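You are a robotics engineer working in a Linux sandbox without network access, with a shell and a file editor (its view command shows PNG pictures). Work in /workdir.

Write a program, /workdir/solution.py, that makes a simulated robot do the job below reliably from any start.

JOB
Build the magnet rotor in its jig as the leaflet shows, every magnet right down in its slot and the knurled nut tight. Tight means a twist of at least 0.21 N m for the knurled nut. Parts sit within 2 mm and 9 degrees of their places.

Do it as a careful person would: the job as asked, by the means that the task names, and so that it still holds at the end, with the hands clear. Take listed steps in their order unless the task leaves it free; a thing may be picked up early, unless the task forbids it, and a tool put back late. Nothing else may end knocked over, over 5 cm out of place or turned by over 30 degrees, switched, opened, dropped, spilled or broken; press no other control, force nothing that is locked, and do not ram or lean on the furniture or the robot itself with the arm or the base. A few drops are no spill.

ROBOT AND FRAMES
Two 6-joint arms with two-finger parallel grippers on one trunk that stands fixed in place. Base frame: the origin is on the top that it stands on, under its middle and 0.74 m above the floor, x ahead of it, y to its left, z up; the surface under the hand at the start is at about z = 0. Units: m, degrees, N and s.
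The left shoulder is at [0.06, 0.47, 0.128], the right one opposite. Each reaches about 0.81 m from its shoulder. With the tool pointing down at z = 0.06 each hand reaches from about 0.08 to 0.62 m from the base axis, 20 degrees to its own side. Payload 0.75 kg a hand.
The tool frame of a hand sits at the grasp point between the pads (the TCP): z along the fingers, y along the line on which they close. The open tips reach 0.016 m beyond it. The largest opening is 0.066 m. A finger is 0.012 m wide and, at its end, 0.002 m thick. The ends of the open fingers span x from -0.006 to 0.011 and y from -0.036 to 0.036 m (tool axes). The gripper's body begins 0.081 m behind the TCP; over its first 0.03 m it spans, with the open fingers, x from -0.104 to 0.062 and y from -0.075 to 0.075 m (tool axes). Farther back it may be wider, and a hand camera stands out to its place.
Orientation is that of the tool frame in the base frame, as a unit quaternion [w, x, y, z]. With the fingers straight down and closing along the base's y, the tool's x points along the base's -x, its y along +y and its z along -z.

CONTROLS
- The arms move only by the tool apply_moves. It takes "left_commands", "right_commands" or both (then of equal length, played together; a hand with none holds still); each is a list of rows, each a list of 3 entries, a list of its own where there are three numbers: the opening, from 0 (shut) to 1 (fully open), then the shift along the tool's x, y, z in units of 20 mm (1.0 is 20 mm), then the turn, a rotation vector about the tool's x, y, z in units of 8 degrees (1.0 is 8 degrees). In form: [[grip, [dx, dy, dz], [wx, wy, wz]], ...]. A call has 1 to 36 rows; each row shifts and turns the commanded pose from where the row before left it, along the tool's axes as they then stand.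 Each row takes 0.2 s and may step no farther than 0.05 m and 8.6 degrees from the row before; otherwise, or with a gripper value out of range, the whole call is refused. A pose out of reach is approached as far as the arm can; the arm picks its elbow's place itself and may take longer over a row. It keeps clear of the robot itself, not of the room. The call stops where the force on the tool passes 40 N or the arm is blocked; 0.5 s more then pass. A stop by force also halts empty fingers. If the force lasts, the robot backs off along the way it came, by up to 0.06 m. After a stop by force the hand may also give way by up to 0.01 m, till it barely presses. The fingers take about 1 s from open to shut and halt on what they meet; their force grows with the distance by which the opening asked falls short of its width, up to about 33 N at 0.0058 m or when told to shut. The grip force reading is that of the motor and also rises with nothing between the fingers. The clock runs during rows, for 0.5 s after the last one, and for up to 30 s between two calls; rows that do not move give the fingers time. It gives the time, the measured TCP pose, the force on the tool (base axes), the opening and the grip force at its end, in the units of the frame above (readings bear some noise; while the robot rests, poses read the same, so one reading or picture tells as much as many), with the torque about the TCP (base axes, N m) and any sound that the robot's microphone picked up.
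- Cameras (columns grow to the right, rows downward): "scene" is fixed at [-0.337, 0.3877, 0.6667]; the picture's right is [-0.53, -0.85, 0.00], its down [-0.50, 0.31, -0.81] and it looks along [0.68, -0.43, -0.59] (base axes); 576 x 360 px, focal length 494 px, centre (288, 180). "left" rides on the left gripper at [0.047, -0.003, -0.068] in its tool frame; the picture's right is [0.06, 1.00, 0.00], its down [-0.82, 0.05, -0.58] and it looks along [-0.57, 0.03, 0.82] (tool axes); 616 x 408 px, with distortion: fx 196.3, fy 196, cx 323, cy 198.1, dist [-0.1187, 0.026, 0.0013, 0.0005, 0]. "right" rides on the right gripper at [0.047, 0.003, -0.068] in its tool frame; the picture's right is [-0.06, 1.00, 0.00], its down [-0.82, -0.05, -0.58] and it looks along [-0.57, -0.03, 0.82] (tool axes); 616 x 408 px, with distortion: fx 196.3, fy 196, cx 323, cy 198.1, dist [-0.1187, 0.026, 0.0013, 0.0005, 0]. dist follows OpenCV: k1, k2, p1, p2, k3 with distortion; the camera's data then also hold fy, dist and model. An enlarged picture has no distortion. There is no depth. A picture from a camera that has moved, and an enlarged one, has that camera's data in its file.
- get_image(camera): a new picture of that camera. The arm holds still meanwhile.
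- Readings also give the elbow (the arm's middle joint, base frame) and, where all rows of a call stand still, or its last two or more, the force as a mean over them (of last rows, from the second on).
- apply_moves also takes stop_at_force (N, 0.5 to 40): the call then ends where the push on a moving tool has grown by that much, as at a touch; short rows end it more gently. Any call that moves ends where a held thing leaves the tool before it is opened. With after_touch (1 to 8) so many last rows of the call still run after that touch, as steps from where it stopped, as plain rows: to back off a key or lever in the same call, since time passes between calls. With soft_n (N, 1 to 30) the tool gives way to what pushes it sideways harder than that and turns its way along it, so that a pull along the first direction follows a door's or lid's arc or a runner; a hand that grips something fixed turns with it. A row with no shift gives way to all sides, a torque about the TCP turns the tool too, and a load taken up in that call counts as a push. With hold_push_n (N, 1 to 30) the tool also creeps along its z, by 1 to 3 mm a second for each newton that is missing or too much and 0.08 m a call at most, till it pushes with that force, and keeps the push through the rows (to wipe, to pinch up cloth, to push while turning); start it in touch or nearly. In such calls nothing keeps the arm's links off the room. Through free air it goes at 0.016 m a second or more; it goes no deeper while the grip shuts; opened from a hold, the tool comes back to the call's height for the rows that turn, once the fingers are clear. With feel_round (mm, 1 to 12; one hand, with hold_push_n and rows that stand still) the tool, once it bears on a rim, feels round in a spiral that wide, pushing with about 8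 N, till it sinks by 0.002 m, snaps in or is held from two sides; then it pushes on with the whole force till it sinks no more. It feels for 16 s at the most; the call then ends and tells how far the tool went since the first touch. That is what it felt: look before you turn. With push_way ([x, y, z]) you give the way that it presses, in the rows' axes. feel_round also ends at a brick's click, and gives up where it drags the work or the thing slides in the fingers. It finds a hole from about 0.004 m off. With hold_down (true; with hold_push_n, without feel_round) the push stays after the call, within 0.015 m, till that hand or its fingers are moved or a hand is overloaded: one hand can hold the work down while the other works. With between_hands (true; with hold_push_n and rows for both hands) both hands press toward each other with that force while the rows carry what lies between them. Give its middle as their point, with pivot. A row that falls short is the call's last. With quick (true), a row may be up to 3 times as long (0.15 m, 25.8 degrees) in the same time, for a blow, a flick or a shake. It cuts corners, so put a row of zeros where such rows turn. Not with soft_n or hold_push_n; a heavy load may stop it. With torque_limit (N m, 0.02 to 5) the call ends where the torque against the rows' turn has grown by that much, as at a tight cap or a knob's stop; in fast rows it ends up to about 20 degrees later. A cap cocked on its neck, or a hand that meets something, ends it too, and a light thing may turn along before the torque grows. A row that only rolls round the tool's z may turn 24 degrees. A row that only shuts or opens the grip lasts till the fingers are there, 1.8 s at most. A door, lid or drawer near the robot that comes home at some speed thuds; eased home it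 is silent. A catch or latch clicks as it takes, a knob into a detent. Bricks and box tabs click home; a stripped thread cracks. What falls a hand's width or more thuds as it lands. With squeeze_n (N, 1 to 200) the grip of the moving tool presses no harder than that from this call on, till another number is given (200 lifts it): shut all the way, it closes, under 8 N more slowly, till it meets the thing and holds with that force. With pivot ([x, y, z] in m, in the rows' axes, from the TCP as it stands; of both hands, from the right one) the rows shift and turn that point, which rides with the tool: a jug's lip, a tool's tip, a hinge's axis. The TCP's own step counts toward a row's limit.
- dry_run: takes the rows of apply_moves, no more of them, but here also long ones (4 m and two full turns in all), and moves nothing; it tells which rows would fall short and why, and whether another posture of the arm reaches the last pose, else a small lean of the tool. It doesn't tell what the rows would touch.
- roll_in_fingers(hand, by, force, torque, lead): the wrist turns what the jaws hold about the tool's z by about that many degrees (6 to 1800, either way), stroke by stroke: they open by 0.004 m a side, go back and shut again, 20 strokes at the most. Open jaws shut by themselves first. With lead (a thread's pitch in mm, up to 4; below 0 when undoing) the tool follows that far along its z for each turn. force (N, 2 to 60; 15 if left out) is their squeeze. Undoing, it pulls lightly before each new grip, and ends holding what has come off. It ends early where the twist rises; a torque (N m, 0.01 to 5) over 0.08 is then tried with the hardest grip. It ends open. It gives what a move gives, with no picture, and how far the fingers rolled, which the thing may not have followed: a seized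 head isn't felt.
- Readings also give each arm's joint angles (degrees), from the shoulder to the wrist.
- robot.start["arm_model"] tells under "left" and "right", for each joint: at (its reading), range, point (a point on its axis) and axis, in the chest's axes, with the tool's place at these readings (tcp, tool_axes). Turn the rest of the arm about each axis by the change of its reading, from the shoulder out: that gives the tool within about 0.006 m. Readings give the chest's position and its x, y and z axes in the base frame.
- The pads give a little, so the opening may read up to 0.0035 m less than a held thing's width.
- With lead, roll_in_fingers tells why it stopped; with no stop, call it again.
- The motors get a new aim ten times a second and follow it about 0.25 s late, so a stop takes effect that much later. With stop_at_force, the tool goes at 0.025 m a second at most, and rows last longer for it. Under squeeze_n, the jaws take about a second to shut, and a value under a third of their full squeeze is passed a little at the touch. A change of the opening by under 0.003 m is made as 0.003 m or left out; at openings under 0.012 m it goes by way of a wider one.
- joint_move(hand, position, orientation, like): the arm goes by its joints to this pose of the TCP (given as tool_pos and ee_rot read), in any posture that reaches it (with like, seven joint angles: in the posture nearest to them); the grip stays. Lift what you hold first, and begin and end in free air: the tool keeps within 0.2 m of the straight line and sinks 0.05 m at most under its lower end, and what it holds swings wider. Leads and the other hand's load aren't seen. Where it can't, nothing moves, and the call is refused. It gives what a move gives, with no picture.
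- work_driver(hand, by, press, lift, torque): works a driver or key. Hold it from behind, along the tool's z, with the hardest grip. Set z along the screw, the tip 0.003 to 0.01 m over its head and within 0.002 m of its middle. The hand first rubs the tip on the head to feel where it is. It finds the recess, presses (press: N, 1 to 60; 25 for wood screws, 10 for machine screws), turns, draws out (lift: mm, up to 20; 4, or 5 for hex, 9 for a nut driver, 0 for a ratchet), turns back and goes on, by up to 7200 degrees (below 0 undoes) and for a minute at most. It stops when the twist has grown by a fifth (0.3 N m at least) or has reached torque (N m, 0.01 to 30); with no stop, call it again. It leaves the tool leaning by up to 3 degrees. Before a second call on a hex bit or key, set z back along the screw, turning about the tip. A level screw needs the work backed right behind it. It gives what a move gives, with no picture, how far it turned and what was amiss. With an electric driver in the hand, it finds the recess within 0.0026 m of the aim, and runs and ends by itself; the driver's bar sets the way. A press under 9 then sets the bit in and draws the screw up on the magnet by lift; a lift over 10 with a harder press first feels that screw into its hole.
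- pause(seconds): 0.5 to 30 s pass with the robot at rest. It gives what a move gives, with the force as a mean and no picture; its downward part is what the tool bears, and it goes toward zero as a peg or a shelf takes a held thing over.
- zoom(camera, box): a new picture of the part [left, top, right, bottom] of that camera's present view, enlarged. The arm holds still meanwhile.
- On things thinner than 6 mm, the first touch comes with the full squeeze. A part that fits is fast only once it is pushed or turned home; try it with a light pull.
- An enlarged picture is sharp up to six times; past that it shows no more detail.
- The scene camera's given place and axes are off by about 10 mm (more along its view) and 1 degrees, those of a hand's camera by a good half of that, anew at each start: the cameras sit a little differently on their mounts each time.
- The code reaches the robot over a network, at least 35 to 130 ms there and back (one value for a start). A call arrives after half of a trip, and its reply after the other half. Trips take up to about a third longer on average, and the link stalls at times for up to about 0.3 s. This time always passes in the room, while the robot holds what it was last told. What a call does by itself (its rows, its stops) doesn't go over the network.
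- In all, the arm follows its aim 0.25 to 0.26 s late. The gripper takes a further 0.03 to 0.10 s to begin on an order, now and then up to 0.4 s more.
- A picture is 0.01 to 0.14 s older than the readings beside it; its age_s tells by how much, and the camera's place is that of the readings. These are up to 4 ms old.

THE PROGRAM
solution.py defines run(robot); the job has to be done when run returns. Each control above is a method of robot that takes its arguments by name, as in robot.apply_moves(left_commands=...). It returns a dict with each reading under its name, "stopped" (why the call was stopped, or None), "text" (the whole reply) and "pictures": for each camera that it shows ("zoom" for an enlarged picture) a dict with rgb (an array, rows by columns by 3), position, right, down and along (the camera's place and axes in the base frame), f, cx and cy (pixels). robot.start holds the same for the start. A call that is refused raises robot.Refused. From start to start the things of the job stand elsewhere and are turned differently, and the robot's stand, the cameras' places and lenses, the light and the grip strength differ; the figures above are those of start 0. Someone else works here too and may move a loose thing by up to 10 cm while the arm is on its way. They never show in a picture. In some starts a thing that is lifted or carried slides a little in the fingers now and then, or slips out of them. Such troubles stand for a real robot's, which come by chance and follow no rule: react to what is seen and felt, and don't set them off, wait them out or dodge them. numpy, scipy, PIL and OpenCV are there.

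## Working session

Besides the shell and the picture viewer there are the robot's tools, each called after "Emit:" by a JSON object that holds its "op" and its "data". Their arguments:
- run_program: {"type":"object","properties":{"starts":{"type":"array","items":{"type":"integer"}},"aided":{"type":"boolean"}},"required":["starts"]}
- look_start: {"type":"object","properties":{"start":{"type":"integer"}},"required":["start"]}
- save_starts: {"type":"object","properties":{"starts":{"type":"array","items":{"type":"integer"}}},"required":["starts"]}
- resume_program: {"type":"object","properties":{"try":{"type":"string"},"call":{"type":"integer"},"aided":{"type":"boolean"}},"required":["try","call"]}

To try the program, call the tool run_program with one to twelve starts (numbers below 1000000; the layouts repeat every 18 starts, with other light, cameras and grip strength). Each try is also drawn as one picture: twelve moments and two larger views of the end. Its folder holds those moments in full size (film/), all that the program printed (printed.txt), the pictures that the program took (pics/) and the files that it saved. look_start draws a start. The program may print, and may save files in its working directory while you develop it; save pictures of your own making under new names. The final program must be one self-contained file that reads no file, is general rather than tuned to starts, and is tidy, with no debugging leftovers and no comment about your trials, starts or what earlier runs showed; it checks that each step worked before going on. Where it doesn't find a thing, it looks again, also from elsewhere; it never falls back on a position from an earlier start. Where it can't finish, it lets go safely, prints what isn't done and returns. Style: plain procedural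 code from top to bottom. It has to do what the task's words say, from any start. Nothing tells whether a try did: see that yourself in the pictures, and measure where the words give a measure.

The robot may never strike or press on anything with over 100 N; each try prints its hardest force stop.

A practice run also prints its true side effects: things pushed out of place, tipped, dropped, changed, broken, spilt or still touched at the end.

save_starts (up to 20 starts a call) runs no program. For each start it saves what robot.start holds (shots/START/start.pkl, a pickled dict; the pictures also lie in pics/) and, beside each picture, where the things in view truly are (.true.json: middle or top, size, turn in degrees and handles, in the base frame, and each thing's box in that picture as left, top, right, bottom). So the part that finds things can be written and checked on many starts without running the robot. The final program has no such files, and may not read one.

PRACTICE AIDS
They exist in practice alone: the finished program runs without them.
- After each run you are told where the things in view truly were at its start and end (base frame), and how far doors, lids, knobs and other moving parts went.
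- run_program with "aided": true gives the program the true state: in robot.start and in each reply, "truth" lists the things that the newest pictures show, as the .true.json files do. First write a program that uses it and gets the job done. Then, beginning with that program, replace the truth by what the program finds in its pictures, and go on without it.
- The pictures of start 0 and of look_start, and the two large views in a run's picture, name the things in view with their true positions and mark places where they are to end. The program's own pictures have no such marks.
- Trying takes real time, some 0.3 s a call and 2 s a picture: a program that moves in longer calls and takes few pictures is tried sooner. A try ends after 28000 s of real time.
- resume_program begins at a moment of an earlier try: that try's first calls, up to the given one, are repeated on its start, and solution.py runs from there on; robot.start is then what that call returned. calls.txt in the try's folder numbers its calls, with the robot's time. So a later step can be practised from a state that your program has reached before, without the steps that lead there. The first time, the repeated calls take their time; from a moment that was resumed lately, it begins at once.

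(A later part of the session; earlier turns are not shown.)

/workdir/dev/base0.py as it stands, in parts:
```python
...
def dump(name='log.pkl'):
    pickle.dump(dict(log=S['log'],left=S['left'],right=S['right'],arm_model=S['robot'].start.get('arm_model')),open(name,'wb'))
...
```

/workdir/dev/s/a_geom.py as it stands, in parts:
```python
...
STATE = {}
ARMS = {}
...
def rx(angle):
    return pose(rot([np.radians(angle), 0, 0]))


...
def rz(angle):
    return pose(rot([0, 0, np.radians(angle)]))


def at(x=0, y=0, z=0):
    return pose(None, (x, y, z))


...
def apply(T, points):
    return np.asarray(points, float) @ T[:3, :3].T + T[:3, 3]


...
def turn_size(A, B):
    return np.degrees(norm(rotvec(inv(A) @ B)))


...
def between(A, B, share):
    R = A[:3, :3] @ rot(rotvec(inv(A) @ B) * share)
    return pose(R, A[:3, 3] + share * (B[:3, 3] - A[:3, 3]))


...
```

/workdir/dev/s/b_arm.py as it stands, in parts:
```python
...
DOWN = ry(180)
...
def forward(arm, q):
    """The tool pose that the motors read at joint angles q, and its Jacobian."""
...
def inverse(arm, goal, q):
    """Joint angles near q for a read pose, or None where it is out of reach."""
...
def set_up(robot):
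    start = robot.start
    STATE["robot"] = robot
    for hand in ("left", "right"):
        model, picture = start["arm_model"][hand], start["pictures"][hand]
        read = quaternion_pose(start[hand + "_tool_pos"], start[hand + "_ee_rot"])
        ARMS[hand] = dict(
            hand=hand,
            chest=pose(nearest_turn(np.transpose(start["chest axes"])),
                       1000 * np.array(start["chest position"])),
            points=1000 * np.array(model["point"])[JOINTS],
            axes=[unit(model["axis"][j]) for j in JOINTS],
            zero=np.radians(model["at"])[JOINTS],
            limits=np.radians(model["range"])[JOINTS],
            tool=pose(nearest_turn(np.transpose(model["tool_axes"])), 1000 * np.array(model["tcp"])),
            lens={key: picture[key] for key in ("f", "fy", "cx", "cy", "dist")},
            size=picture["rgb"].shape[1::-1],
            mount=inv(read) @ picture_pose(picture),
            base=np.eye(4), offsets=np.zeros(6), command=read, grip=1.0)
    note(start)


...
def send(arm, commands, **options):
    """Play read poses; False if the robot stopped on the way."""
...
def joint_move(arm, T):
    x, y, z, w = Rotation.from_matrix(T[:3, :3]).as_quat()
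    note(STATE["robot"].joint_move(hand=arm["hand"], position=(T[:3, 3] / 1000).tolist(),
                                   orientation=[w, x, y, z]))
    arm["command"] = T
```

View /workdir/m1.png

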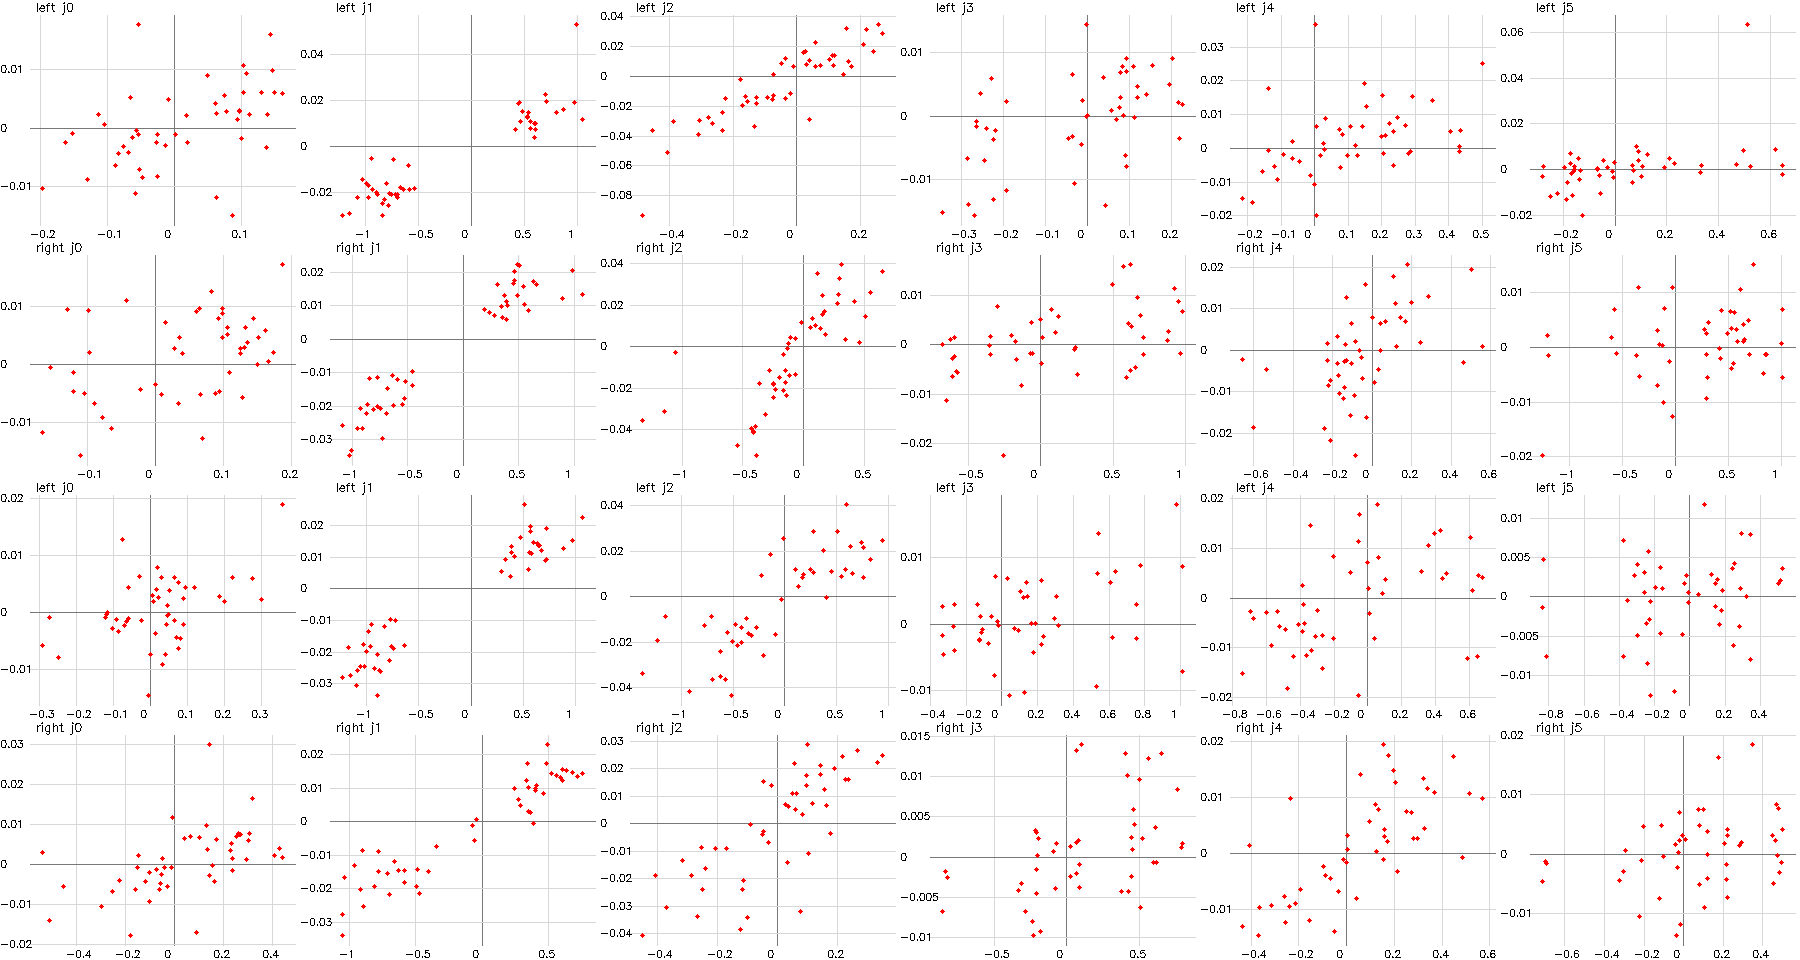

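```bash
cd /workdir; python3 - <<'E'
import pickle,numpy as np
exec(open('dev/s/a_geom.py').read());exec(open('dev/s/b_arm.py').read())
np.set_printoptions(linewidth=220,suppress=True,formatter={'float':'{:6.2f}'.format})
L,A=pickle.load(open('runs/011_start8/log.pkl','rb'))
for e in L[3::4]:
    arm=A[e['h']];T,J=forward(arm,e['q']);C=forward(arm,e['c'])[0]
    print(e['h'][0],'q',np.degrees(e['q']).round(0),'c-q',np.degrees(e['c']-e['q']),'dp',C[:3,3]-T[:3,3],'tau',J.T@np.r_[e['m'],np.array(e['f'])/1000])
E
grep -c . runs/011_start8/calls.txt; head -12 runs/011_start8/calls.txt
```

```text
l q [ 32.00  -1.00 105.00  -3.00  91.00 100.00] c-q [  0.03  -0.12  -0.38  -0.14   0.23   0.23] dp [  0.97  -0.17   2.46] tau [  0.06  -0.15   0.73   0.02   0.46  -0.06]
l q [ 45.00 -10.00 111.00  -3.00  76.00  59.00] c-q [  0.22  -1.38  -0.12  -0.08  -0.19  -0.05] dp [ -0.72  -0.64   8.18] tau [  0.02   0.31  -1.00  -0.05  -0.75  -0.03]
l q [ 58.00 -11.00 123.00  -3.00  96.00  26.00] c-q [ -0.12  -1.10  -0.36   0.03   0.38  -0.27] dp [  0.40  -0.06   5.39] tau [  0.01   0.18  -0.90  -0.02  -0.82   0.01]
l q [ 53.00  21.00  76.00  -6.00 108.00  80.00] c-q [  0.02  -0.13  -0.85  -0.01   0.48   0.25] dp [  0.83  -1.32   4.75] tau [ -0.01  -0.18   0.85   0.05   0.66  -0.05]
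l q [ 43.00   4.00 105.00   3.00 109.00 155.00] c-q [  0.06  -1.44  -0.49   0.02   0.27   0.18] dp [ -0.01  -0.37   8.01] tau [ -0.04   0.40  -0.99   0.03  -0.78  -0.02]
l q [ 52.00  11.00  93.00   2.00 105.00  30.00] c-q [ -0.04  -0.27  -0.48   0.12   0.13  -0.30] dp [  0.76  -1.29   3.34] tau [ -0.02  -0.06   1.12  -0.00   0.72  -0.02]
l q [ 64.00  12.00  88.00 -25.00  78.00 -39.00] c-q [  0.01  -0.37  -0.51  -0.05  -0.06  -0.22] dp [  0.94  -1.75   5.55] tau [ -0.25  -0.12   0.71   0.06   0.62   0.04]
l q [ 70.00 -13.00 124.00 -22.00  91.00  70.00] c-q [ -0.10  -1.31  -0.06  -0.22   0.01   0.07] dp [  0.84   0.76   5.10] tau [  0.28   0.33  -0.86  -0.11  -0.81  -0.05]
l q [ 49.00  10.00  89.00   9.00  80.00  13.00] c-q [  0.05  -0.36  -0.21   0.15  -0.21  -0.21] dp [  0.26  -1.57   3.84] tau [  0.15  -0.19   0.80  -0.00   0.72  -0.00]
l q [ 69.00   7.00 104.00  28.00  53.00 -68.00] c-q [  0.06  -1.77  -0.27   0.21  -0.05  -0.07] dp [ -0.55  -1.13  15.46] tau [ -0.36   0.59  -0.94   0.02  -0.84  -0.01]
l q [ 67.00  27.00  66.00 -11.00 108.00  78.00] c-q [ -0.09  -0.74   0.05  -0.08  -0.18   0.11] dp [  0.82   0.52   5.04] tau [ -0.15  -0.05   0.99   0.08   0.78  -0.03]
l q [ 37.00 -18.00 128.00  15.00  38.00 -41.00] c-q [ -0.26  -1.17  -0.37   0.70   0.12  -0.84] dp [  0.67  -0.39   9.87] tau [ -0.02   0.45  -0.75   0.06  -0.54   0.03]
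l q [ 40.00   0.00  99.00  23.00  74.00 -60.00] c-q [ -0.04  -0.38  -0.03   0.43  -0.22  -0.33] dp [ -0.19  -1.13   3.32] tau [  0.19  -0.16   0.73  -0.11   0.52  -0.02]
l q [ 61.00 -16.00 128.00 -21.00  56.00  19.00] c-q [  0.14  -1.14  -0.28  -0.37  -0.07   0.44] dp [  0.97  -1.32   8.03] tau [  0.14   0.33  -0.91  -0.08  -0.68  -0.01]
l q [ 34.00 -26.00 132.00  23.00  78.00  95.00] c-q [ -0.01  -0.82  -0.12   0.48  -0.14   0.01] dp [ -0.16  -1.62   4.03] tau [ -0.26   0.25  -0.79  -0.01  -0.83  -0.02]
l q [ 48.00 -21.00 125.00  14.00  61.00  94.00] c-q [ -0.15  -0.10  -0.08   0.13  -0.58  -0.35] dp [  2.05  -1.30   1.60] tau [  0.10  -0.13   0.52   0.03   0.43   0.01]
r q [ 69.00  31.00  66.00  18.00 111.00  52.00] c-q [  0.21  -0.39  -0.47   0.14   0.22   0.44] dp [ -1.52   1.19   4.99] tau [  0.16  -0.16   0.79  -0.14   0.62  -0.01]
r q [ 71.00   8.00  93.00  16.00  63.00  15.00] c-q [  0.09  -1.64  -0.30   0.12  -0.04  -0.17] dp [ -1.11   0.07  14.83] tau [ -0.32   0.48  -0.71  -0.02  -0.72   0.01]
r q [ 78.00   7.00  96.00  -6.00  94.00  15.00] c-q [  0.04  -1.39  -0.40  -0.16   0.26  -0.02] dp [  0.33  -0.12  10.01] tau [  0.00   0.32  -0.93  -0.01  -0.94   0.01]
r q [ 71.00   7.00  97.00  -6.00  57.00 102.00] c-q [ -0.05  -0.93  -0.45  -0.05  -0.02   0.09] dp [  0.99   1.18  10.27] tau [  0.10  -0.08  -0.40  -0.02  -0.17  -0.04]
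r q [ 27.00 -43.00 142.00  22.00  64.00 -76.00] c-q [ -0.45  -0.52  -0.33   0.36   0.11  -0.72] dp [  1.27   0.17   4.12] tau [ -0.10   0.08  -0.74   0.15  -0.67   0.02]
r q [ 62.00   2.00 100.00 -30.00  76.00   2.00] c-q [  0.23  -0.29  -0.39  -0.25   0.14   0.22] dp [ -0.07   1.41   4.42] tau [ -0.34  -0.11   0.71   0.06   0.50  -0.02]
r q [ 45.00 -29.00 129.00  15.00  70.00  39.00] c-q [ -0.22  -0.75  -0.30   0.10  -0.24   0.01] dp [  1.56   0.61   5.13] tau [ -0.03   0.21  -0.75   0.05  -0.53  -0.06]
r q [ 45.00 -22.00 131.00  20.00  87.00  46.00] c-q [ -0.16   0.12  -0.26   0.24   0.20  -0.06] dp [  0.45   0.86   1.16] tau [  0.08  -0.17   0.12   0.02   0.16   0.00]
r q [ 68.00   2.00 100.00  -2.00  70.00  13.00] c-q [  0.21  -0.43  -0.53  -0.18   0.10  -0.06] dp [ -0.06   2.01   5.84] tau [ -0.10  -0.11   0.77   0.01   0.64   0.03]
r q [ 69.00 -24.00 122.00  -6.00  92.00  24.00] c-q [  0.39  -1.15  -0.38  -0.05   0.53   0.25] dp [ -1.64  -0.97   6.05] tau [  0.04   0.16  -0.74   0.00  -0.68  -0.01]
r q [ 56.00 -13.00 119.00   5.00  94.00  56.00] c-q [ -0.02  -0.07  -0.39   0.10   0.06   0.42] dp [  0.65   1.48   1.91] tau [  0.12  -0.13   0.58   0.02   0.31  -0.04]
r q [ 78.00 -35.00 140.00 -21.00  75.00  68.00] c-q [ -0.05  -0.60  -0.25  -0.11  -0.13   0.10] dp [  0.74   1.29   3.19] tau [  0.11   0.08  -0.84  -0.11  -0.57   0.02]
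r q [ 66.00 -26.00 121.00  -1.00  87.00 105.00] c-q [  0.17  -0.09  -0.19  -0.16  -0.02   0.43] dp [  0.24   0.69   1.28] tau [  0.02  -0.05   0.57  -0.00   0.29   0.03]
r q [ 71.00  10.00  89.00   7.00  64.00 123.00] c-q [  0.22  -0.55  -0.15   0.09  -0.30   0.19] dp [ -1.56   1.67   5.69] tau [ -0.01  -0.23   0.73  -0.08   0.67  -0.04]
r q [ 66.00  24.00  63.00  -5.00  87.00 -22.00] c-q [ -0.06  -0.49  -0.54   0.07   0.26  -0.33] dp [  0.36   0.10   7.16] tau [ -0.04   0.00   0.77   0.06   0.65  -0.01]
r q [ 47.00 -30.00 134.00   4.00  72.00 -52.00] c-q [ -0.10  -0.84  -0.34   0.20   0.05  -0.24] dp [  0.60   1.08   4.93] tau [  0.05   0.13  -0.79   0.08  -0.67   0.02]
133
1 1.7 s joint_move
2 3.4 s joint_move
3 7.2 s apply_moves
4 12.8 s pause
5 18.3 s pause
6 23.9 s pause
7 27.1 s apply_moves
8 32.6 s pause
9 38.2 s pause
10 43.8 s pause
11 46.8 s apply_moves
12 52.3 s pause
```

```bash
cd /workdir/dev/s; cat > c_move.py <<'E'
def tool_pose(arm, q=None):
    """Where the tool truly is, by the calibration."""
    return arm["base"] @ forward(arm, (arm["q"] if q is None else q) + arm["offsets"])[0]


def joints_for(arm, T, near=None):
    """Joint readings that put the tool at the true pose T, or None."""
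    goal = inv(arm["base"]) @ T
    if near is None:
        shoulder = apply(arm["chest"], arm["points"][1])
        way = goal[:2, 3] - 200 * goal[:2, 2] - shoulder[:2]
        q = np.radians([0, 10, 80, 0, 85, 0])
        q[0] = arm["axes"][0][2] * np.arctan2(way[1], way[0])
        rolled = [q + [0, 0, 0, 0, 0, roll] for roll in np.arange(-3, 3.1, 0.75)]
        q = inverse(arm, goal, min(rolled, key=lambda q: turn_size(forward(arm, q)[0], goal)))
    else:
        q = inverse(arm, goal, near + arm["offsets"])
    if q is None:
        return None
    q = q - arm["offsets"]
    if near is None:
        q[5] = (q[5] + np.pi) % (2 * np.pi) - np.pi
    low = np.maximum(arm["limits"][:, 0] + 0.06, np.radians([-170, -70, 26, -100, 12, -180]))
    high = np.minimum(arm["limits"][:, 1] - 0.06, np.radians([170, 90, 155, 100, 130, 180]))
    return q if (low < q).all() and (q < high).all() else None


def sag(arm, q):
    """By how much the joints' aims must lead to bear the arm's weight."""
    lever = forward(arm, q)[1][5]
    return np.radians([0, 0.0026, 0.001, 0, 0, 0]) * lever * (1 + 0.9 * arm["load"])


def play(arm, path, still=1, **options):
    """Follow joint readings, leading each joint against its weight and friction."""
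    last, commands = arm["q"], []
    for q in path:
        lead = np.clip((q - arm["q"]) * 2, -FRICTION, FRICTION)
        commands.append(forward(arm, q + sag(arm, q) + lead)[0])
    return send(arm, commands + commands[-1:] * still, **options)


def straight_path(arm, T, step):
    first, q, path = tool_pose(arm), arm["q"], []
    count = int(max(norm(T[:3, 3] - first[:3, 3]) / step, turn_size(first, T) / 7)) + 1
    for i in range(count):
        q = joints_for(arm, between(first, T, (i + 1) / count), q)
        if q is None:
            return None
        path.append(q)
    return path


def move(arm, T, step=25, still=1, **options):
    """Go straight to the true pose T; False if that is out of reach or blocked."""
    path = straight_path(arm, T, step)
    return path is not None and play(arm, path, still, **options)


def swing(arm, T, still=1):
    """Go by the joints to the true pose T, through free air."""
    q, first = joints_for(arm, T), arm["q"]
    if q is None:
        return False
    here = tool_pose(arm)
    count = int(max(norm(T[:3, 3] - here[:3, 3]) / 25, abs(q - first).max() / 0.11)) + 2
    shares = (1 - np.cos(np.pi * np.arange(1, count + 1) / count)) / 2
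    shares = (shares + np.arange(1, count + 1) / count) / 2
    return play(arm, [first + (q - first) * share for share in shares], still)


E
sed -i 's/^TIP = .*/TIP = np.array([3.5, 0, 15.5])\nFRICTION = np.radians([0.08, 0.8, 0.2, 0.04, 0.15, 0.2])/; s/command=read, grip=1.0)/command=read, grip=1.0, load=0.0)/' b_arm.py
cat > ../exp9.py <<'E'
import pickle,time
def aim(arm,T,point,tol=.25,log=None):
    goal=apply(T,point);c=inverse(arm,arm['command'],arm['q'])
    c[1:3]=(arm['q']+sag(arm,arm['q']))[1:3]
    for i in range(25):
        F,J=forward(arm,arm['q']);p=apply(F,point);J=J[3:]+np.cross(J[:3].T,p-F[:3,3]).T
        P=np.eye(3)-np.outer(J[:,1],[0,0,1])/J[2,1];e=(P@(goal-p))[:2];A=(P@J)[:2]
        if log is not None:log.append(np.r_[e,p[2]-goal[2]])
        if norm(e)<tol and i:break
        d=np.linalg.solve(A[:,3:5],e)
        c[3]+=.7*d[0]
        size=abs(d[1])*norm(A[:,4]);u=np.sign(d[1])
        if size>.8:c[4]=arm['q'][4]+d[1]+u*np.radians(.15)
        else:c[4]=arm['q'][4]+np.clip(4*d[1],-np.radians(.28),np.radians(.28))
        c[2]=arm['q'][2]+sag(arm,arm['q'])[2]+np.sign(A[:,2]@A[:,4])*np.clip(3*d[1],-np.radians(.25),np.radians(.25))
        send(arm,[forward(arm,c)[0]]*(2 if size>.8 else 5))
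    c[2]=arm['q'][2]+sag(arm,arm['q'])[2];c[4]=arm['q'][4]
    return c,i
def run(robot):
    np.set_printoptions(linewidth=200,suppress=True,formatter={'float':'{:6.2f}'.format})
    set_up(robot);rs=np.random.RandomState(int(ARMS['left']['read'][0,3]));out=[]
    L,R=ARMS['left'],ARMS['right']
    joint_move(R,at(200,-330,200)@DOWN);joint_move(L,at(200,330,200)@DOWN)
    for arm,sg,R0 in((L,1,rz(90)),(R,-1,rx(25)@rz(90))):
        for k in range(10):
            T=at(rs.uniform(220,300),rs.uniform(40,100),135)@R0@DOWN;point=[3,0,35];t0=STATE['reply']['time'];log=[]
            assert swing(arm,at(0,0,40)@T);move(arm,T,step=10)
            t1=STATE['reply']['time'];c,n=aim(arm,at(0,0,-3)@T,point,log=log);t2=STATE['reply']['time']
            q0=arm['q'].copy();goal=apply(at(0,0,-3)@T,point)
            J=forward(arm,q0)[1];c[1]=q0[1]+sag(arm,q0)[1]+FRICTION[1]-8/J[5,1]
            c0=inverse(arm,arm['command'],q0);send(arm,[forward(arm,c0+(c-c0)*s)[0] for s in(.5,.65,.8,.9,1,1)])
            F,J=forward(arm,arm['q']);p=apply(F,point);J=J[3:]+np.cross(J[:3].T,p-F[:3,3]).T;P=np.eye(3)-np.outer(J[:,1],[0,0,1])/J[2,1]
            print(arm['hand'],'n',n,'t %.1f'%(t2-t1),'first',log[0],'last',log[-1],'after',(P@(goal-p))[:2],'%.1f'%(p[2]-goal[2]),'dq',np.degrees(arm['q']-q0),'tilt %.2f'%turn_size(F,T));out.append(np.array(log))
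            move(arm,at(0,0,30)@T)
        swing(arm,at(200,330*sg,200)@DOWN)
    pickle.dump(out,open('log.pkl','wb'))
E
cat a_geom.py b_arm.py c_move.py ../exp9.py > /workdir/solution.py
```

```text
(no output)
```

Emit:
{"op": "run_program", "data": {"starts": [13,8]}}

```text
start 13: the program ran to its end; ended at 369 s after 243 calls; force stops 0; side effects: none; picture: runs/012_start13/film.png
truly, at the start (base frame, m): rotor shaft middle [0.364, 0.124, 0.042], turned 0.0 degrees; brass end plate middle [0.35, 0.309, 0.018], turned -90.0 degrees; brass end plate middle [0.35, 0.221, 0.018], turned -90.0 degrees; slotted rotor core middle [0.142, 0.34, 0.015], turned -144.0 degrees; wide magnet middle [0.343, -0.109, 0.019], turned -90.0 degrees; wide magnet middle [0.343, -0.153, 0.019], turned -90.0 degrees; wide magnet middle [0.343, -0.197, 0.019], turned -90.0 degrees; wide magnet middle [0.343, -0.241, 0.019], turned -90.0 degrees; narrow magnet middle [0.283, -0.109, 0.019], turned -90.0 degrees; narrow magnet middle [0.283, -0.153, 0.019], turned -90.0 degrees; narrow magnet middle [0.283, -0.197, 0.019], turned -90.0 degrees; narrow magnet middle [0.283, -0.241, 0.019], turned -90.0 degrees; knurled nut middle [0.203, 0.115, 0.008], turned -24.0 degrees; leaflet middle [0.547, 0.04, 0.133], turned -85.0 degrees
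truly, at the end (base frame, m): rotor shaft middle [0.364, 0.124, 0.042], turned 0.0 degrees; brass end plate middle [0.35, 0.309, 0.018], turned -90.0 degrees; brass end plate middle [0.35, 0.221, 0.018], turned -90.0 degrees; slotted rotor core middle [0.142, 0.34, 0.015], turned -144.0 degrees; wide magnet middle [0.343, -0.109, 0.019], turned -90.0 degrees; wide magnet middle [0.343, -0.153, 0.019], turned -90.0 degrees; wide magnet middle [0.343, -0.197, 0.019], turned -90.0 degrees; wide magnet middle [0.343, -0.241, 0.019], turned -90.0 degrees; narrow magnet middle [0.283, -0.109, 0.019], turned -90.0 degrees; narrow magnet middle [0.283, -0.153, 0.019], turned -90.0 degrees; narrow magnet middle [0.283, -0.197, 0.019], turned -90.0 degrees; narrow magnet middle [0.283, -0.241, 0.019], turned -90.0 degrees; knurled nut middle [0.203, 0.115, 0.008], turned -24.0 degrees
n 12 t 17.1 first [  0.47   0.14   5.00] last [ -0.09   0.08   1.80] after [ -0.73   0.16] -4.3 dq [ -0.14   0.75  -0.01   0.16  -0.08  -0.18] tilt 0.63
left n 4 t 5.7 first [  0.37   0.34   5.30] last [ -0.04  -0.00   4.11] after [ -0.13   0.73] -1.7 dq [  0.02   0.72   0.04   0.02  -0.22   0.01] tilt 0.37
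left n 6 t 8.4 first [  0.11   1.09   4.41] last [  0.15  -0.05   3.00] after [  0.40   0.23] -4.1 dq [  0.00   0.98  -0.02   0.08  -0.01   0.03] tilt 0.76
left n 6 t 8.9 first [ -0.17   0.39   5.00] last [  0.08   0.04   4.41] after [ -0.29   1.12] -2.7 dq [  0.05   0.92   0.04  -0.07  -0.33   0.03] tilt 0.51
left n 1 t 1.6 first [ -0.29   0.37   5.22] last [ -0.03  -0.10   4.81] after [  0.13   0.69] -0.5 dq [  0.09   0.63   0.03  -0.06  -0.19   0.01] tilt 0.19
left n 24 t 37.7 first [  0.22   0.60   6.32] last [  0.42   0.36   5.12] after [  0.25  -0.40] -0.1 dq [ -0.02   0.60  -0.01   0.03  -0.01   0.03] tilt 0.35
right n 16 t 23.5 first [ -0.52   0.80   7.13] last [  0.06   0.02   6.00] after [  0.66  -0.48] 2.3 dq [  0.02   0.36   0.01   0.16  -0.08   0.10] tilt 0.75
right n 1 t 1.6 first [ -0.38   0.53   6.67] last [ -0.00   0.20   6.98] after [ -0.12  -0.19] 1.7 dq [  0.13   0.56  -0.01  -0.34  -0.14   0.24] tilt 0.30
right n 6 t 8.9 first [ -1.13   0.20   8.18] last [ -0.11  -0.10   8.49] after [  0.31  -0.61] 5.3 dq [ -0.02   0.32   0.04   0.22  -0.14  -0.01] tilt 0.30
right n 24 t 37.1 first [ -0.51  -0.16   8.17] last [ -0.99   0.49  10.81] after [ -0.45  -0.10] 8.7 dq [  0.01   0.29   0.01  -0.11  -0.21  -0.05] tilt 0.47
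right n 7 t 11.1 first [  0.19   0.12   7.16] last [ -0.22   0.06  11.26] after [  0.03  -0.62] 9.2 dq [  0.02   0.24  -0.02   0.10  -0.13  -0.07] tilt 0.48
right n 5 t 6.7 first [ -0.69  -0.63   7.13] last [  0.07   0.04   7.20] after [ -0.45  -0.63] 4.6 dq [ -0.03   0.26   0.08   0.05  -0.31  -0.05] tilt 0.48
right n 7 t 9.8 first [ -0.32  -0.01   7.91] last [ -0.03  -0.16  12.51] after [  0.51   0.42] 8.4 dq [ -0.01   0.35   0.05   0.08   0.13  -0.03] tilt 0.31
right n 7 t 8.6 first [ -0.77   0.04   8.38] last [ -0.12  -0.00   9.87] after [  0.87   0.92] 4.2 dq [ -0.00   0.46   0.13   0.14   0.17  -0.12] tilt 0.40
right n 7 t 9.8 first [  0.18   0.55   8.49] last [ -0.14   0.10  11.05] after [ -0.12  -0.32] 9.0 dq [  0.01   0.16   0.10   0.06  -0.21   0.00] tilt 0.77
right n 3 t 3.6 first [ -0.61  -0.63   4.36] last [ -0.01   0.03   4.84] after [ -0.49   0.23] 2.1 dq [ -0.01   0.15   0.20  -0.10  -0.22  -0.11] tilt 0.67

start 8: the program ran to its end; ended at 320 s after 211 calls; force stops 0; side effects: none; picture: runs/012_start8/film.png
truly, at the start (base frame, m): rotor shaft middle [0.365, -0.015, 0.042], turned -88.0 degrees; brass end plate middle [0.35, 0.309, 0.018], turned -90.0 degrees; brass end plate middle [0.35, 0.221, 0.018], turned -90.0 degrees; slotted rotor core middle [0.168, 0.063, 0.015], turned 110.0 degrees; wide magnet middle [0.343, -0.109, 0.019], turned -90.0 degrees; wide magnet middle [0.343, -0.153, 0.019], turned -90.0 degrees; wide magnet middle [0.343, -0.197, 0.019], turned -90.0 degrees; wide magnet middle [0.343, -0.241, 0.019], turned -90.0 degrees; narrow magnet middle [0.283, -0.109, 0.019], turned -90.0 degrees; narrow magnet middle [0.283, -0.153, 0.019], turned -90.0 degrees; narrow magnet middle [0.283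, -0.197, 0.019], turned -90.0 degrees; narrow magnet middle [0.283, -0.241, 0.019], turned -90.0 degrees; knurled nut middle [0.267, 0.338, 0.008], turned 112.0 degrees; leaflet middle [0.606, -0.039, 0.133], turned -85.0 degrees
truly, at the end (base frame, m): rotor shaft middle [0.365, -0.015, 0.042], turned -88.0 degrees; brass end plate middle [0.35, 0.309, 0.018], turned -90.0 degrees; brass end plate middle [0.35, 0.221, 0.018], turned -90.0 degrees; slotted rotor core middle [0.168, 0.063, 0.015], turned 110.0 degrees; wide magnet middle [0.343, -0.109, 0.019], turned -90.0 degrees; wide magnet middle [0.343, -0.153, 0.019], turned -90.0 degrees; wide magnet middle [0.343, -0.197, 0.019], turned -90.0 degrees; wide magnet middle [0.343, -0.241, 0.019], turned -90.0 degrees; narrow magnet middle [0.283, -0.109, 0.019], turned -90.0 degrees; narrow magnet middle [0.283, -0.153, 0.019], turned -90.0 degrees; narrow magnet middle [0.283, -0.197, 0.019], turned -90.0 degrees; narrow magnet middle [0.283, -0.241, 0.019], turned -90.0 degrees; knurled nut middle [0.267, 0.338, 0.008], turned 112.0 degrees
11 t 16.1 first [  0.02   0.11   5.63] last [  0.15   0.00   6.71] after [ -1.53  -0.31] 0.5 dq [ -0.02   0.73   0.07  -0.36  -0.22   0.02] tilt 0.68
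left n 7 t 9.9 first [ -0.84  -0.87   5.02] last [  0.04   0.07   2.54] after [ -0.39   0.85] -3.6 dq [ -0.02   0.80  -0.01   0.02  -0.20  -0.01] tilt 0.11
left n 11 t 15.6 first [  0.31   0.35   5.11] last [  0.12  -0.17   2.53] after [  0.39  -0.34] -3.7 dq [ -0.00   0.88  -0.02   0.04   0.09  -0.01] tilt 0.62
left n 3 t 4.7 first [  0.15   0.15   5.02] last [  0.24   0.01   5.01] after [  0.16   0.48] -1.6 dq [  0.03   0.89   0.04  -0.02  -0.17  -0.03] tilt 0.67
left n 6 t 8.9 first [  0.58   0.52   6.14] last [  0.14   0.01   6.23] after [ -0.00   0.26] -0.3 dq [ -0.02   0.80   0.02   0.04  -0.10  -0.01] tilt 0.28
left n 12 t 17.1 first [  0.25   1.23   5.93] last [  0.17   0.13   3.33] after [  0.18   0.53] -2.8 dq [  0.02   0.77  -0.00   0.02  -0.08   0.24] tilt 0.29
right n 7 t 9.2 first [ -0.52   0.47   2.99] last [  0.00   0.11   4.73] after [  0.36  -0.12] 3.1 dq [ -0.00   0.13   0.06   0.14  -0.08  -0.21] tilt 0.25
right n 2 t 2.5 first [  1.20   0.91   2.05] last [  0.13   0.20   2.61] after [ -0.47   1.66] -2.5 dq [ -0.10   0.27   0.35  -0.03  -0.08   0.22] tilt 0.49
right n 2 t 3.1 first [ -0.06   0.87   3.42] last [  0.06  -0.00   4.56] after [  0.30   0.15] 0.9 dq [  0.04   0.11   0.45  -0.04  -0.42   0.01] tilt 0.32
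right n 10 t 15.1 first [  0.32   0.54   2.49] last [ -0.16   0.11   5.06] after [  0.05   0.14] 1.9 dq [  0.02   0.22   0.16   0.00  -0.14  -0.03] tilt 0.11
right n 7 t 11.0 first [  0.55   0.32   2.86] last [ -0.17   0.06   3.73] after [  1.78  -0.14] 1.8 dq [  0.03   0.10   0.17   0.41   0.01  -0.05] tilt 0.47
right n 2 t 3.2 first [ -0.64  -0.26   3.09] last [  0.05  -0.04   2.88] after [  0.58   0.28] 0.2 dq [ -0.00   0.00   0.50   0.15  -0.40  -0.12] tilt 0.27
right n 6 t 9.0 first [ -0.55   0.35   7.95] last [ -0.17  -0.08   7.10] after [  0.67  -0.68] 3.2 dq [  0.02   0.39   0.02   0.24  -0.09   0.02] tilt 0.30
right n 2 t 2.5 first [  0.60   0.84   3.49] last [ -0.12   0.07   4.35] after [  0.73  -0.42] 1.4 dq [ -0.02   0.21   0.23   0.38  -0.26  -0.21] tilt 0.31
right n 6 t 8.2 first [  0.30   0.20   8.03] last [ -0.23   0.01   8.47] after [  0.08  -0.10] 5.2 dq [  0.05   0.31   0.00  -0.05  -0.01  -0.09] tilt 0.43
right n 12 t 17.6 first [ -1.85   0.50   7.69] last [ -0.10   0.07  12.49] after [  0.52  -0.22] 9.7 dq [ -0.01   0.21   0.15   0.23  -0.17  -0.16] tilt 0.74
```

```bash
cd /workdir/dev/s; cat > ../exp10.py <<'E'
import pickle,time
def run(robot):
    np.set_printoptions(linewidth=200,suppress=True,formatter={'float':'{:6.2f}'.format})
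    set_up(robot);rs=np.random.RandomState(int(ARMS['left']['read'][0,3]));out=[]
    L,R=ARMS['left'],ARMS['right']
    joint_move(R,at(200,-330,200)@DOWN);joint_move(L,at(200,330,200)@DOWN)
    for arm,sg,R0 in((L,1,rz(90)),(R,-1,rx(25)@rz(90))):
        T=at(270,70,135)@R0@DOWN;point=[3,0,35]
        assert swing(arm,at(0,0,40)@T);move(arm,T,step=10,still=5)
        for n in(1,3,8,20):
            c0=inverse(arm,arm['command'],arm['q']);D=[]
            for k in range(4):
                c1=c0+np.radians([0,-1.2,0,0,0,0])
                for a,b in((c0,c1),(c1,c0)):
                    q0=arm['q'].copy();send(arm,[forward(arm,a+(b-a)*min(1,(i+1)/n))[0] for i in range(n+2)]);D.append(np.degrees(arm['q']-q0))
            print(arm['hand'],'in band',n,'up',np.mean(D[::2],0),'down',np.mean(D[1::2],0),'rms',np.sqrt(np.mean(np.square(D),0)))
        for n in(2,6,18):
            D=[];Z=[]
            for k in range(4):
                move(arm,at(0,0,30)@T);move(arm,T,step=5,still=5);Z.append(arm['read'][:3,3]-T[:3,3])
                a=inverse(arm,arm['command'],arm['q']);b=a+np.radians([0,1,0,0,0,0]);q0=arm['q'].copy()
                send(arm,[forward(arm,a+(b-a)*min(1,(i+1)/n))[0] for i in range(n+2)]);D.append(np.degrees(arm['q']-q0))
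            print(arm['hand'],'stroke',n,'mean',np.mean(D,0),'std',np.std(D,0),'arrive',np.mean(Z,0),np.std(Z,0))
        swing(arm,at(200,330*sg,200)@DOWN)
E
cat a_geom.py b_arm.py c_move.py ../exp10.py > /workdir/solution.py
```

```text
(no output)
```

Emit:
{"op": "run_program", "data": {"starts": [13]}}

```text
start 13: the program ran to its end; ended at 352 s after 144 calls; force stops 0; side effects: none; picture: runs/013_start13/film.png
truly, at the start (base frame, m): rotor shaft middle [0.364, 0.124, 0.042], turned 0.0 degrees; brass end plate middle [0.35, 0.309, 0.018], turned -90.0 degrees; brass end plate middle [0.35, 0.221, 0.018], turned -90.0 degrees; slotted rotor core middle [0.142, 0.34, 0.015], turned -144.0 degrees; wide magnet middle [0.343, -0.109, 0.019], turned -90.0 degrees; wide magnet middle [0.343, -0.153, 0.019], turned -90.0 degrees; wide magnet middle [0.343, -0.197, 0.019], turned -90.0 degrees; wide magnet middle [0.343, -0.241, 0.019], turned -90.0 degrees; narrow magnet middle [0.283, -0.109, 0.019], turned -90.0 degrees; narrow magnet middle [0.283, -0.153, 0.019], turned -90.0 degrees; narrow magnet middle [0.283, -0.197, 0.019], turned -90.0 degrees; narrow magnet middle [0.283, -0.241, 0.019], turned -90.0 degrees; knurled nut middle [0.203, 0.115, 0.008], turned -24.0 degrees; leaflet middle [0.547, 0.04, 0.133], turned -85.0 degrees
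truly, at the end (base frame, m): rotor shaft middle [0.364, 0.124, 0.042], turned 0.0 degrees; brass end plate middle [0.35, 0.309, 0.018], turned -90.0 degrees; brass end plate middle [0.35, 0.221, 0.018], turned -90.0 degrees; slotted rotor core middle [0.142, 0.34, 0.015], turned -144.0 degrees; wide magnet middle [0.343, -0.109, 0.019], turned -90.0 degrees; wide magnet middle [0.343, -0.153, 0.019], turned -90.0 degrees; wide magnet middle [0.343, -0.197, 0.019], turned -90.0 degrees; wide magnet middle [0.343, -0.241, 0.019], turned -90.0 degrees; narrow magnet middle [0.283, -0.109, 0.019], turned -90.0 degrees; narrow magnet middle [0.283, -0.153, 0.019], turned -90.0 degrees; narrow magnet middle [0.283, -0.197, 0.019], turned -90.0 degrees; narrow magnet middle [0.283, -0.241, 0.019], turned -90.0 degrees; knurled nut middle [0.203, 0.115, 0.008], turned -24.0 degrees
left in band 1 up [ -0.02  -0.00   0.12   0.03  -0.02  -0.01] down [  0.04   0.00   0.04  -0.07   0.04   0.04] rms [  0.04   0.01   0.11   0.08   0.09   0.04]
left in band 3 up [ -0.01  -0.01   0.01  -0.02   0.08  -0.00] down [  0.01   0.08  -0.04   0.02  -0.09   0.02] rms [  0.02   0.08   0.03   0.07   0.14   0.02]
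left in band 8 up [ -0.02  -0.01  -0.03  -0.05   0.15  -0.00] down [  0.02  -0.01   0.01   0.09  -0.19   0.02] rms [  0.03   0.02   0.04   0.13   0.21   0.03]
left in band 20 up [ -0.00  -0.01  -0.00  -0.05   0.08  -0.01] down [  0.02   0.00   0.01  -0.01  -0.09   0.03] rms [  0.04   0.04   0.05   0.11   0.22   0.06]
left stroke 2 mean [ -0.04   0.99   0.32   0.03  -0.40  -0.03] std [  0.06   0.19   0.23   0.05   0.15   0.06] arrive [ -0.15  -0.90   1.70] [  0.38   0.49   0.39]
left stroke 6 mean [  0.02   0.97   0.26  -0.05  -0.36   0.04] std [  0.01   0.18   0.23   0.02   0.15   0.04] arrive [ -0.15  -0.25   1.85] [  0.21   0.32   0.40]
left stroke 18 mean [  0.01   0.92   0.34  -0.03  -0.22   0.21] std [  0.03   0.15   0.13   0.02   0.11   0.22] arrive [  0.10  -0.55   2.20] [  0.31   0.25   1.16]
right in band 1 up [  0.01   0.00   0.08  -0.07  -0.04   0.09] down [  0.02   0.01   0.13  -0.00  -0.10  -0.03] rms [  0.03   0.02   0.19   0.09   0.23   0.19]
right in band 3 up [ -0.02   0.02  -0.13  -0.03   0.26  -0.03] down [  0.01  -0.02   0.03   0.05  -0.24   0.02] rms [  0.02   0.02   0.15   0.06   0.29   0.05]
right in band 8 up [  0.00   0.01  -0.05   0.02   0.31  -0.03] down [ -0.01   0.01   0.04   0.01  -0.24  -0.05] rms [  0.02   0.02   0.08   0.14   0.31   0.07]
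right in band 20 up [  0.02   0.02  -0.06  -0.01   0.09   0.10] down [ -0.00  -0.00   0.04  -0.05  -0.18  -0.03] rms [  0.02   0.02   0.11   0.12   0.30   0.16]
right stroke 2 mean [  0.02   0.36   0.40   0.06  -0.47  -0.03] std [  0.04   0.26   0.23   0.10   0.24   0.06] arrive [  0.48   0.10   3.62] [  0.48   0.39   1.39]
right stroke 6 mean [  0.04   1.06   0.22  -0.12  -0.16  -0.04] std [  0.07   0.16   0.09   0.09   0.20   0.10] arrive [  0.05  -0.53   3.98] [  0.49   0.43   0.74]
right stroke 18 mean [  0.02   0.51   0.50   0.11  -0.55  -0.08] std [  0.01   0.48   0.13   0.15   0.21   0.07] arrive [  0.58  -0.10   3.95] [  0.43   0.19   0.84]
```

```bash
cd /workdir; cat $(ls -d runs/* | tail -1)/printed.txt
```

```text
left in band 1 up [ -0.02  -0.00   0.12   0.03  -0.02  -0.01] down [  0.04   0.00   0.04  -0.07   0.04   0.04] rms [  0.04   0.01   0.11   0.08   0.09   0.04]
left in band 3 up [ -0.01  -0.01   0.01  -0.02   0.08  -0.00] down [  0.01   0.08  -0.04   0.02  -0.09   0.02] rms [  0.02   0.08   0.03   0.07   0.14   0.02]
left in band 8 up [ -0.02  -0.01  -0.03  -0.05   0.15  -0.00] down [  0.02  -0.01   0.01   0.09  -0.19   0.02] rms [  0.03   0.02   0.04   0.13   0.21   0.03]
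left in band 20 up [ -0.00  -0.01  -0.00  -0.05   0.08  -0.01] down [  0.02   0.00   0.01  -0.01  -0.09   0.03] rms [  0.04   0.04   0.05   0.11   0.22   0.06]
left stroke 2 mean [ -0.04   0.99   0.32   0.03  -0.40  -0.03] std [  0.06   0.19   0.23   0.05   0.15   0.06] arrive [ -0.15  -0.90   1.70] [  0.38   0.49   0.39]
left stroke 6 mean [  0.02   0.97   0.26  -0.05  -0.36   0.04] std [  0.01   0.18   0.23   0.02   0.15   0.04] arrive [ -0.15  -0.25   1.85] [  0.21   0.32   0.40]
left stroke 18 mean [  0.01   0.92   0.34  -0.03  -0.22   0.21] std [  0.03   0.15   0.13   0.02   0.11   0.22] arrive [  0.10  -0.55   2.20] [  0.31   0.25   1.16]
right in band 1 up [  0.01   0.00   0.08  -0.07  -0.04   0.09] down [  0.02   0.01   0.13  -0.00  -0.10  -0.03] rms [  0.03   0.02   0.19   0.09   0.23   0.19]
right in band 3 up [ -0.02   0.02  -0.13  -0.03   0.26  -0.03] down [  0.01  -0.02   0.03   0.05  -0.24   0.02] rms [  0.02   0.02   0.15   0.06   0.29   0.05]
right in band 8 up [  0.00   0.01  -0.05   0.02   0.31  -0.03] down [ -0.01   0.01   0.04   0.01  -0.24  -0.05] rms [  0.02   0.02   0.08   0.14   0.31   0.07]
right in band 20 up [  0.02   0.02  -0.06  -0.01   0.09   0.10] down [ -0.00  -0.00   0.04  -0.05  -0.18  -0.03] rms [  0.02   0.02   0.11   0.12   0.30   0.16]
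right stroke 2 mean [  0.02   0.36   0.40   0.06  -0.47  -0.03] std [  0.04   0.26   0.23   0.10   0.24   0.06] arrive [  0.48   0.10   3.62] [  0.48   0.39   1.39]
right stroke 6 mean [  0.04   1.06   0.22  -0.12  -0.16  -0.04] std [  0.07   0.16   0.09   0.09   0.20   0.10] arrive [  0.05  -0.53   3.98] [  0.49   0.43   0.74]
right stroke 18 mean [  0.02   0.51   0.50   0.11  -0.55  -0.08] std [  0.01   0.48   0.13   0.15   0.21   0.07] arrive [  0.58  -0.10   3.95] [  0.43   0.19   0.84]
```

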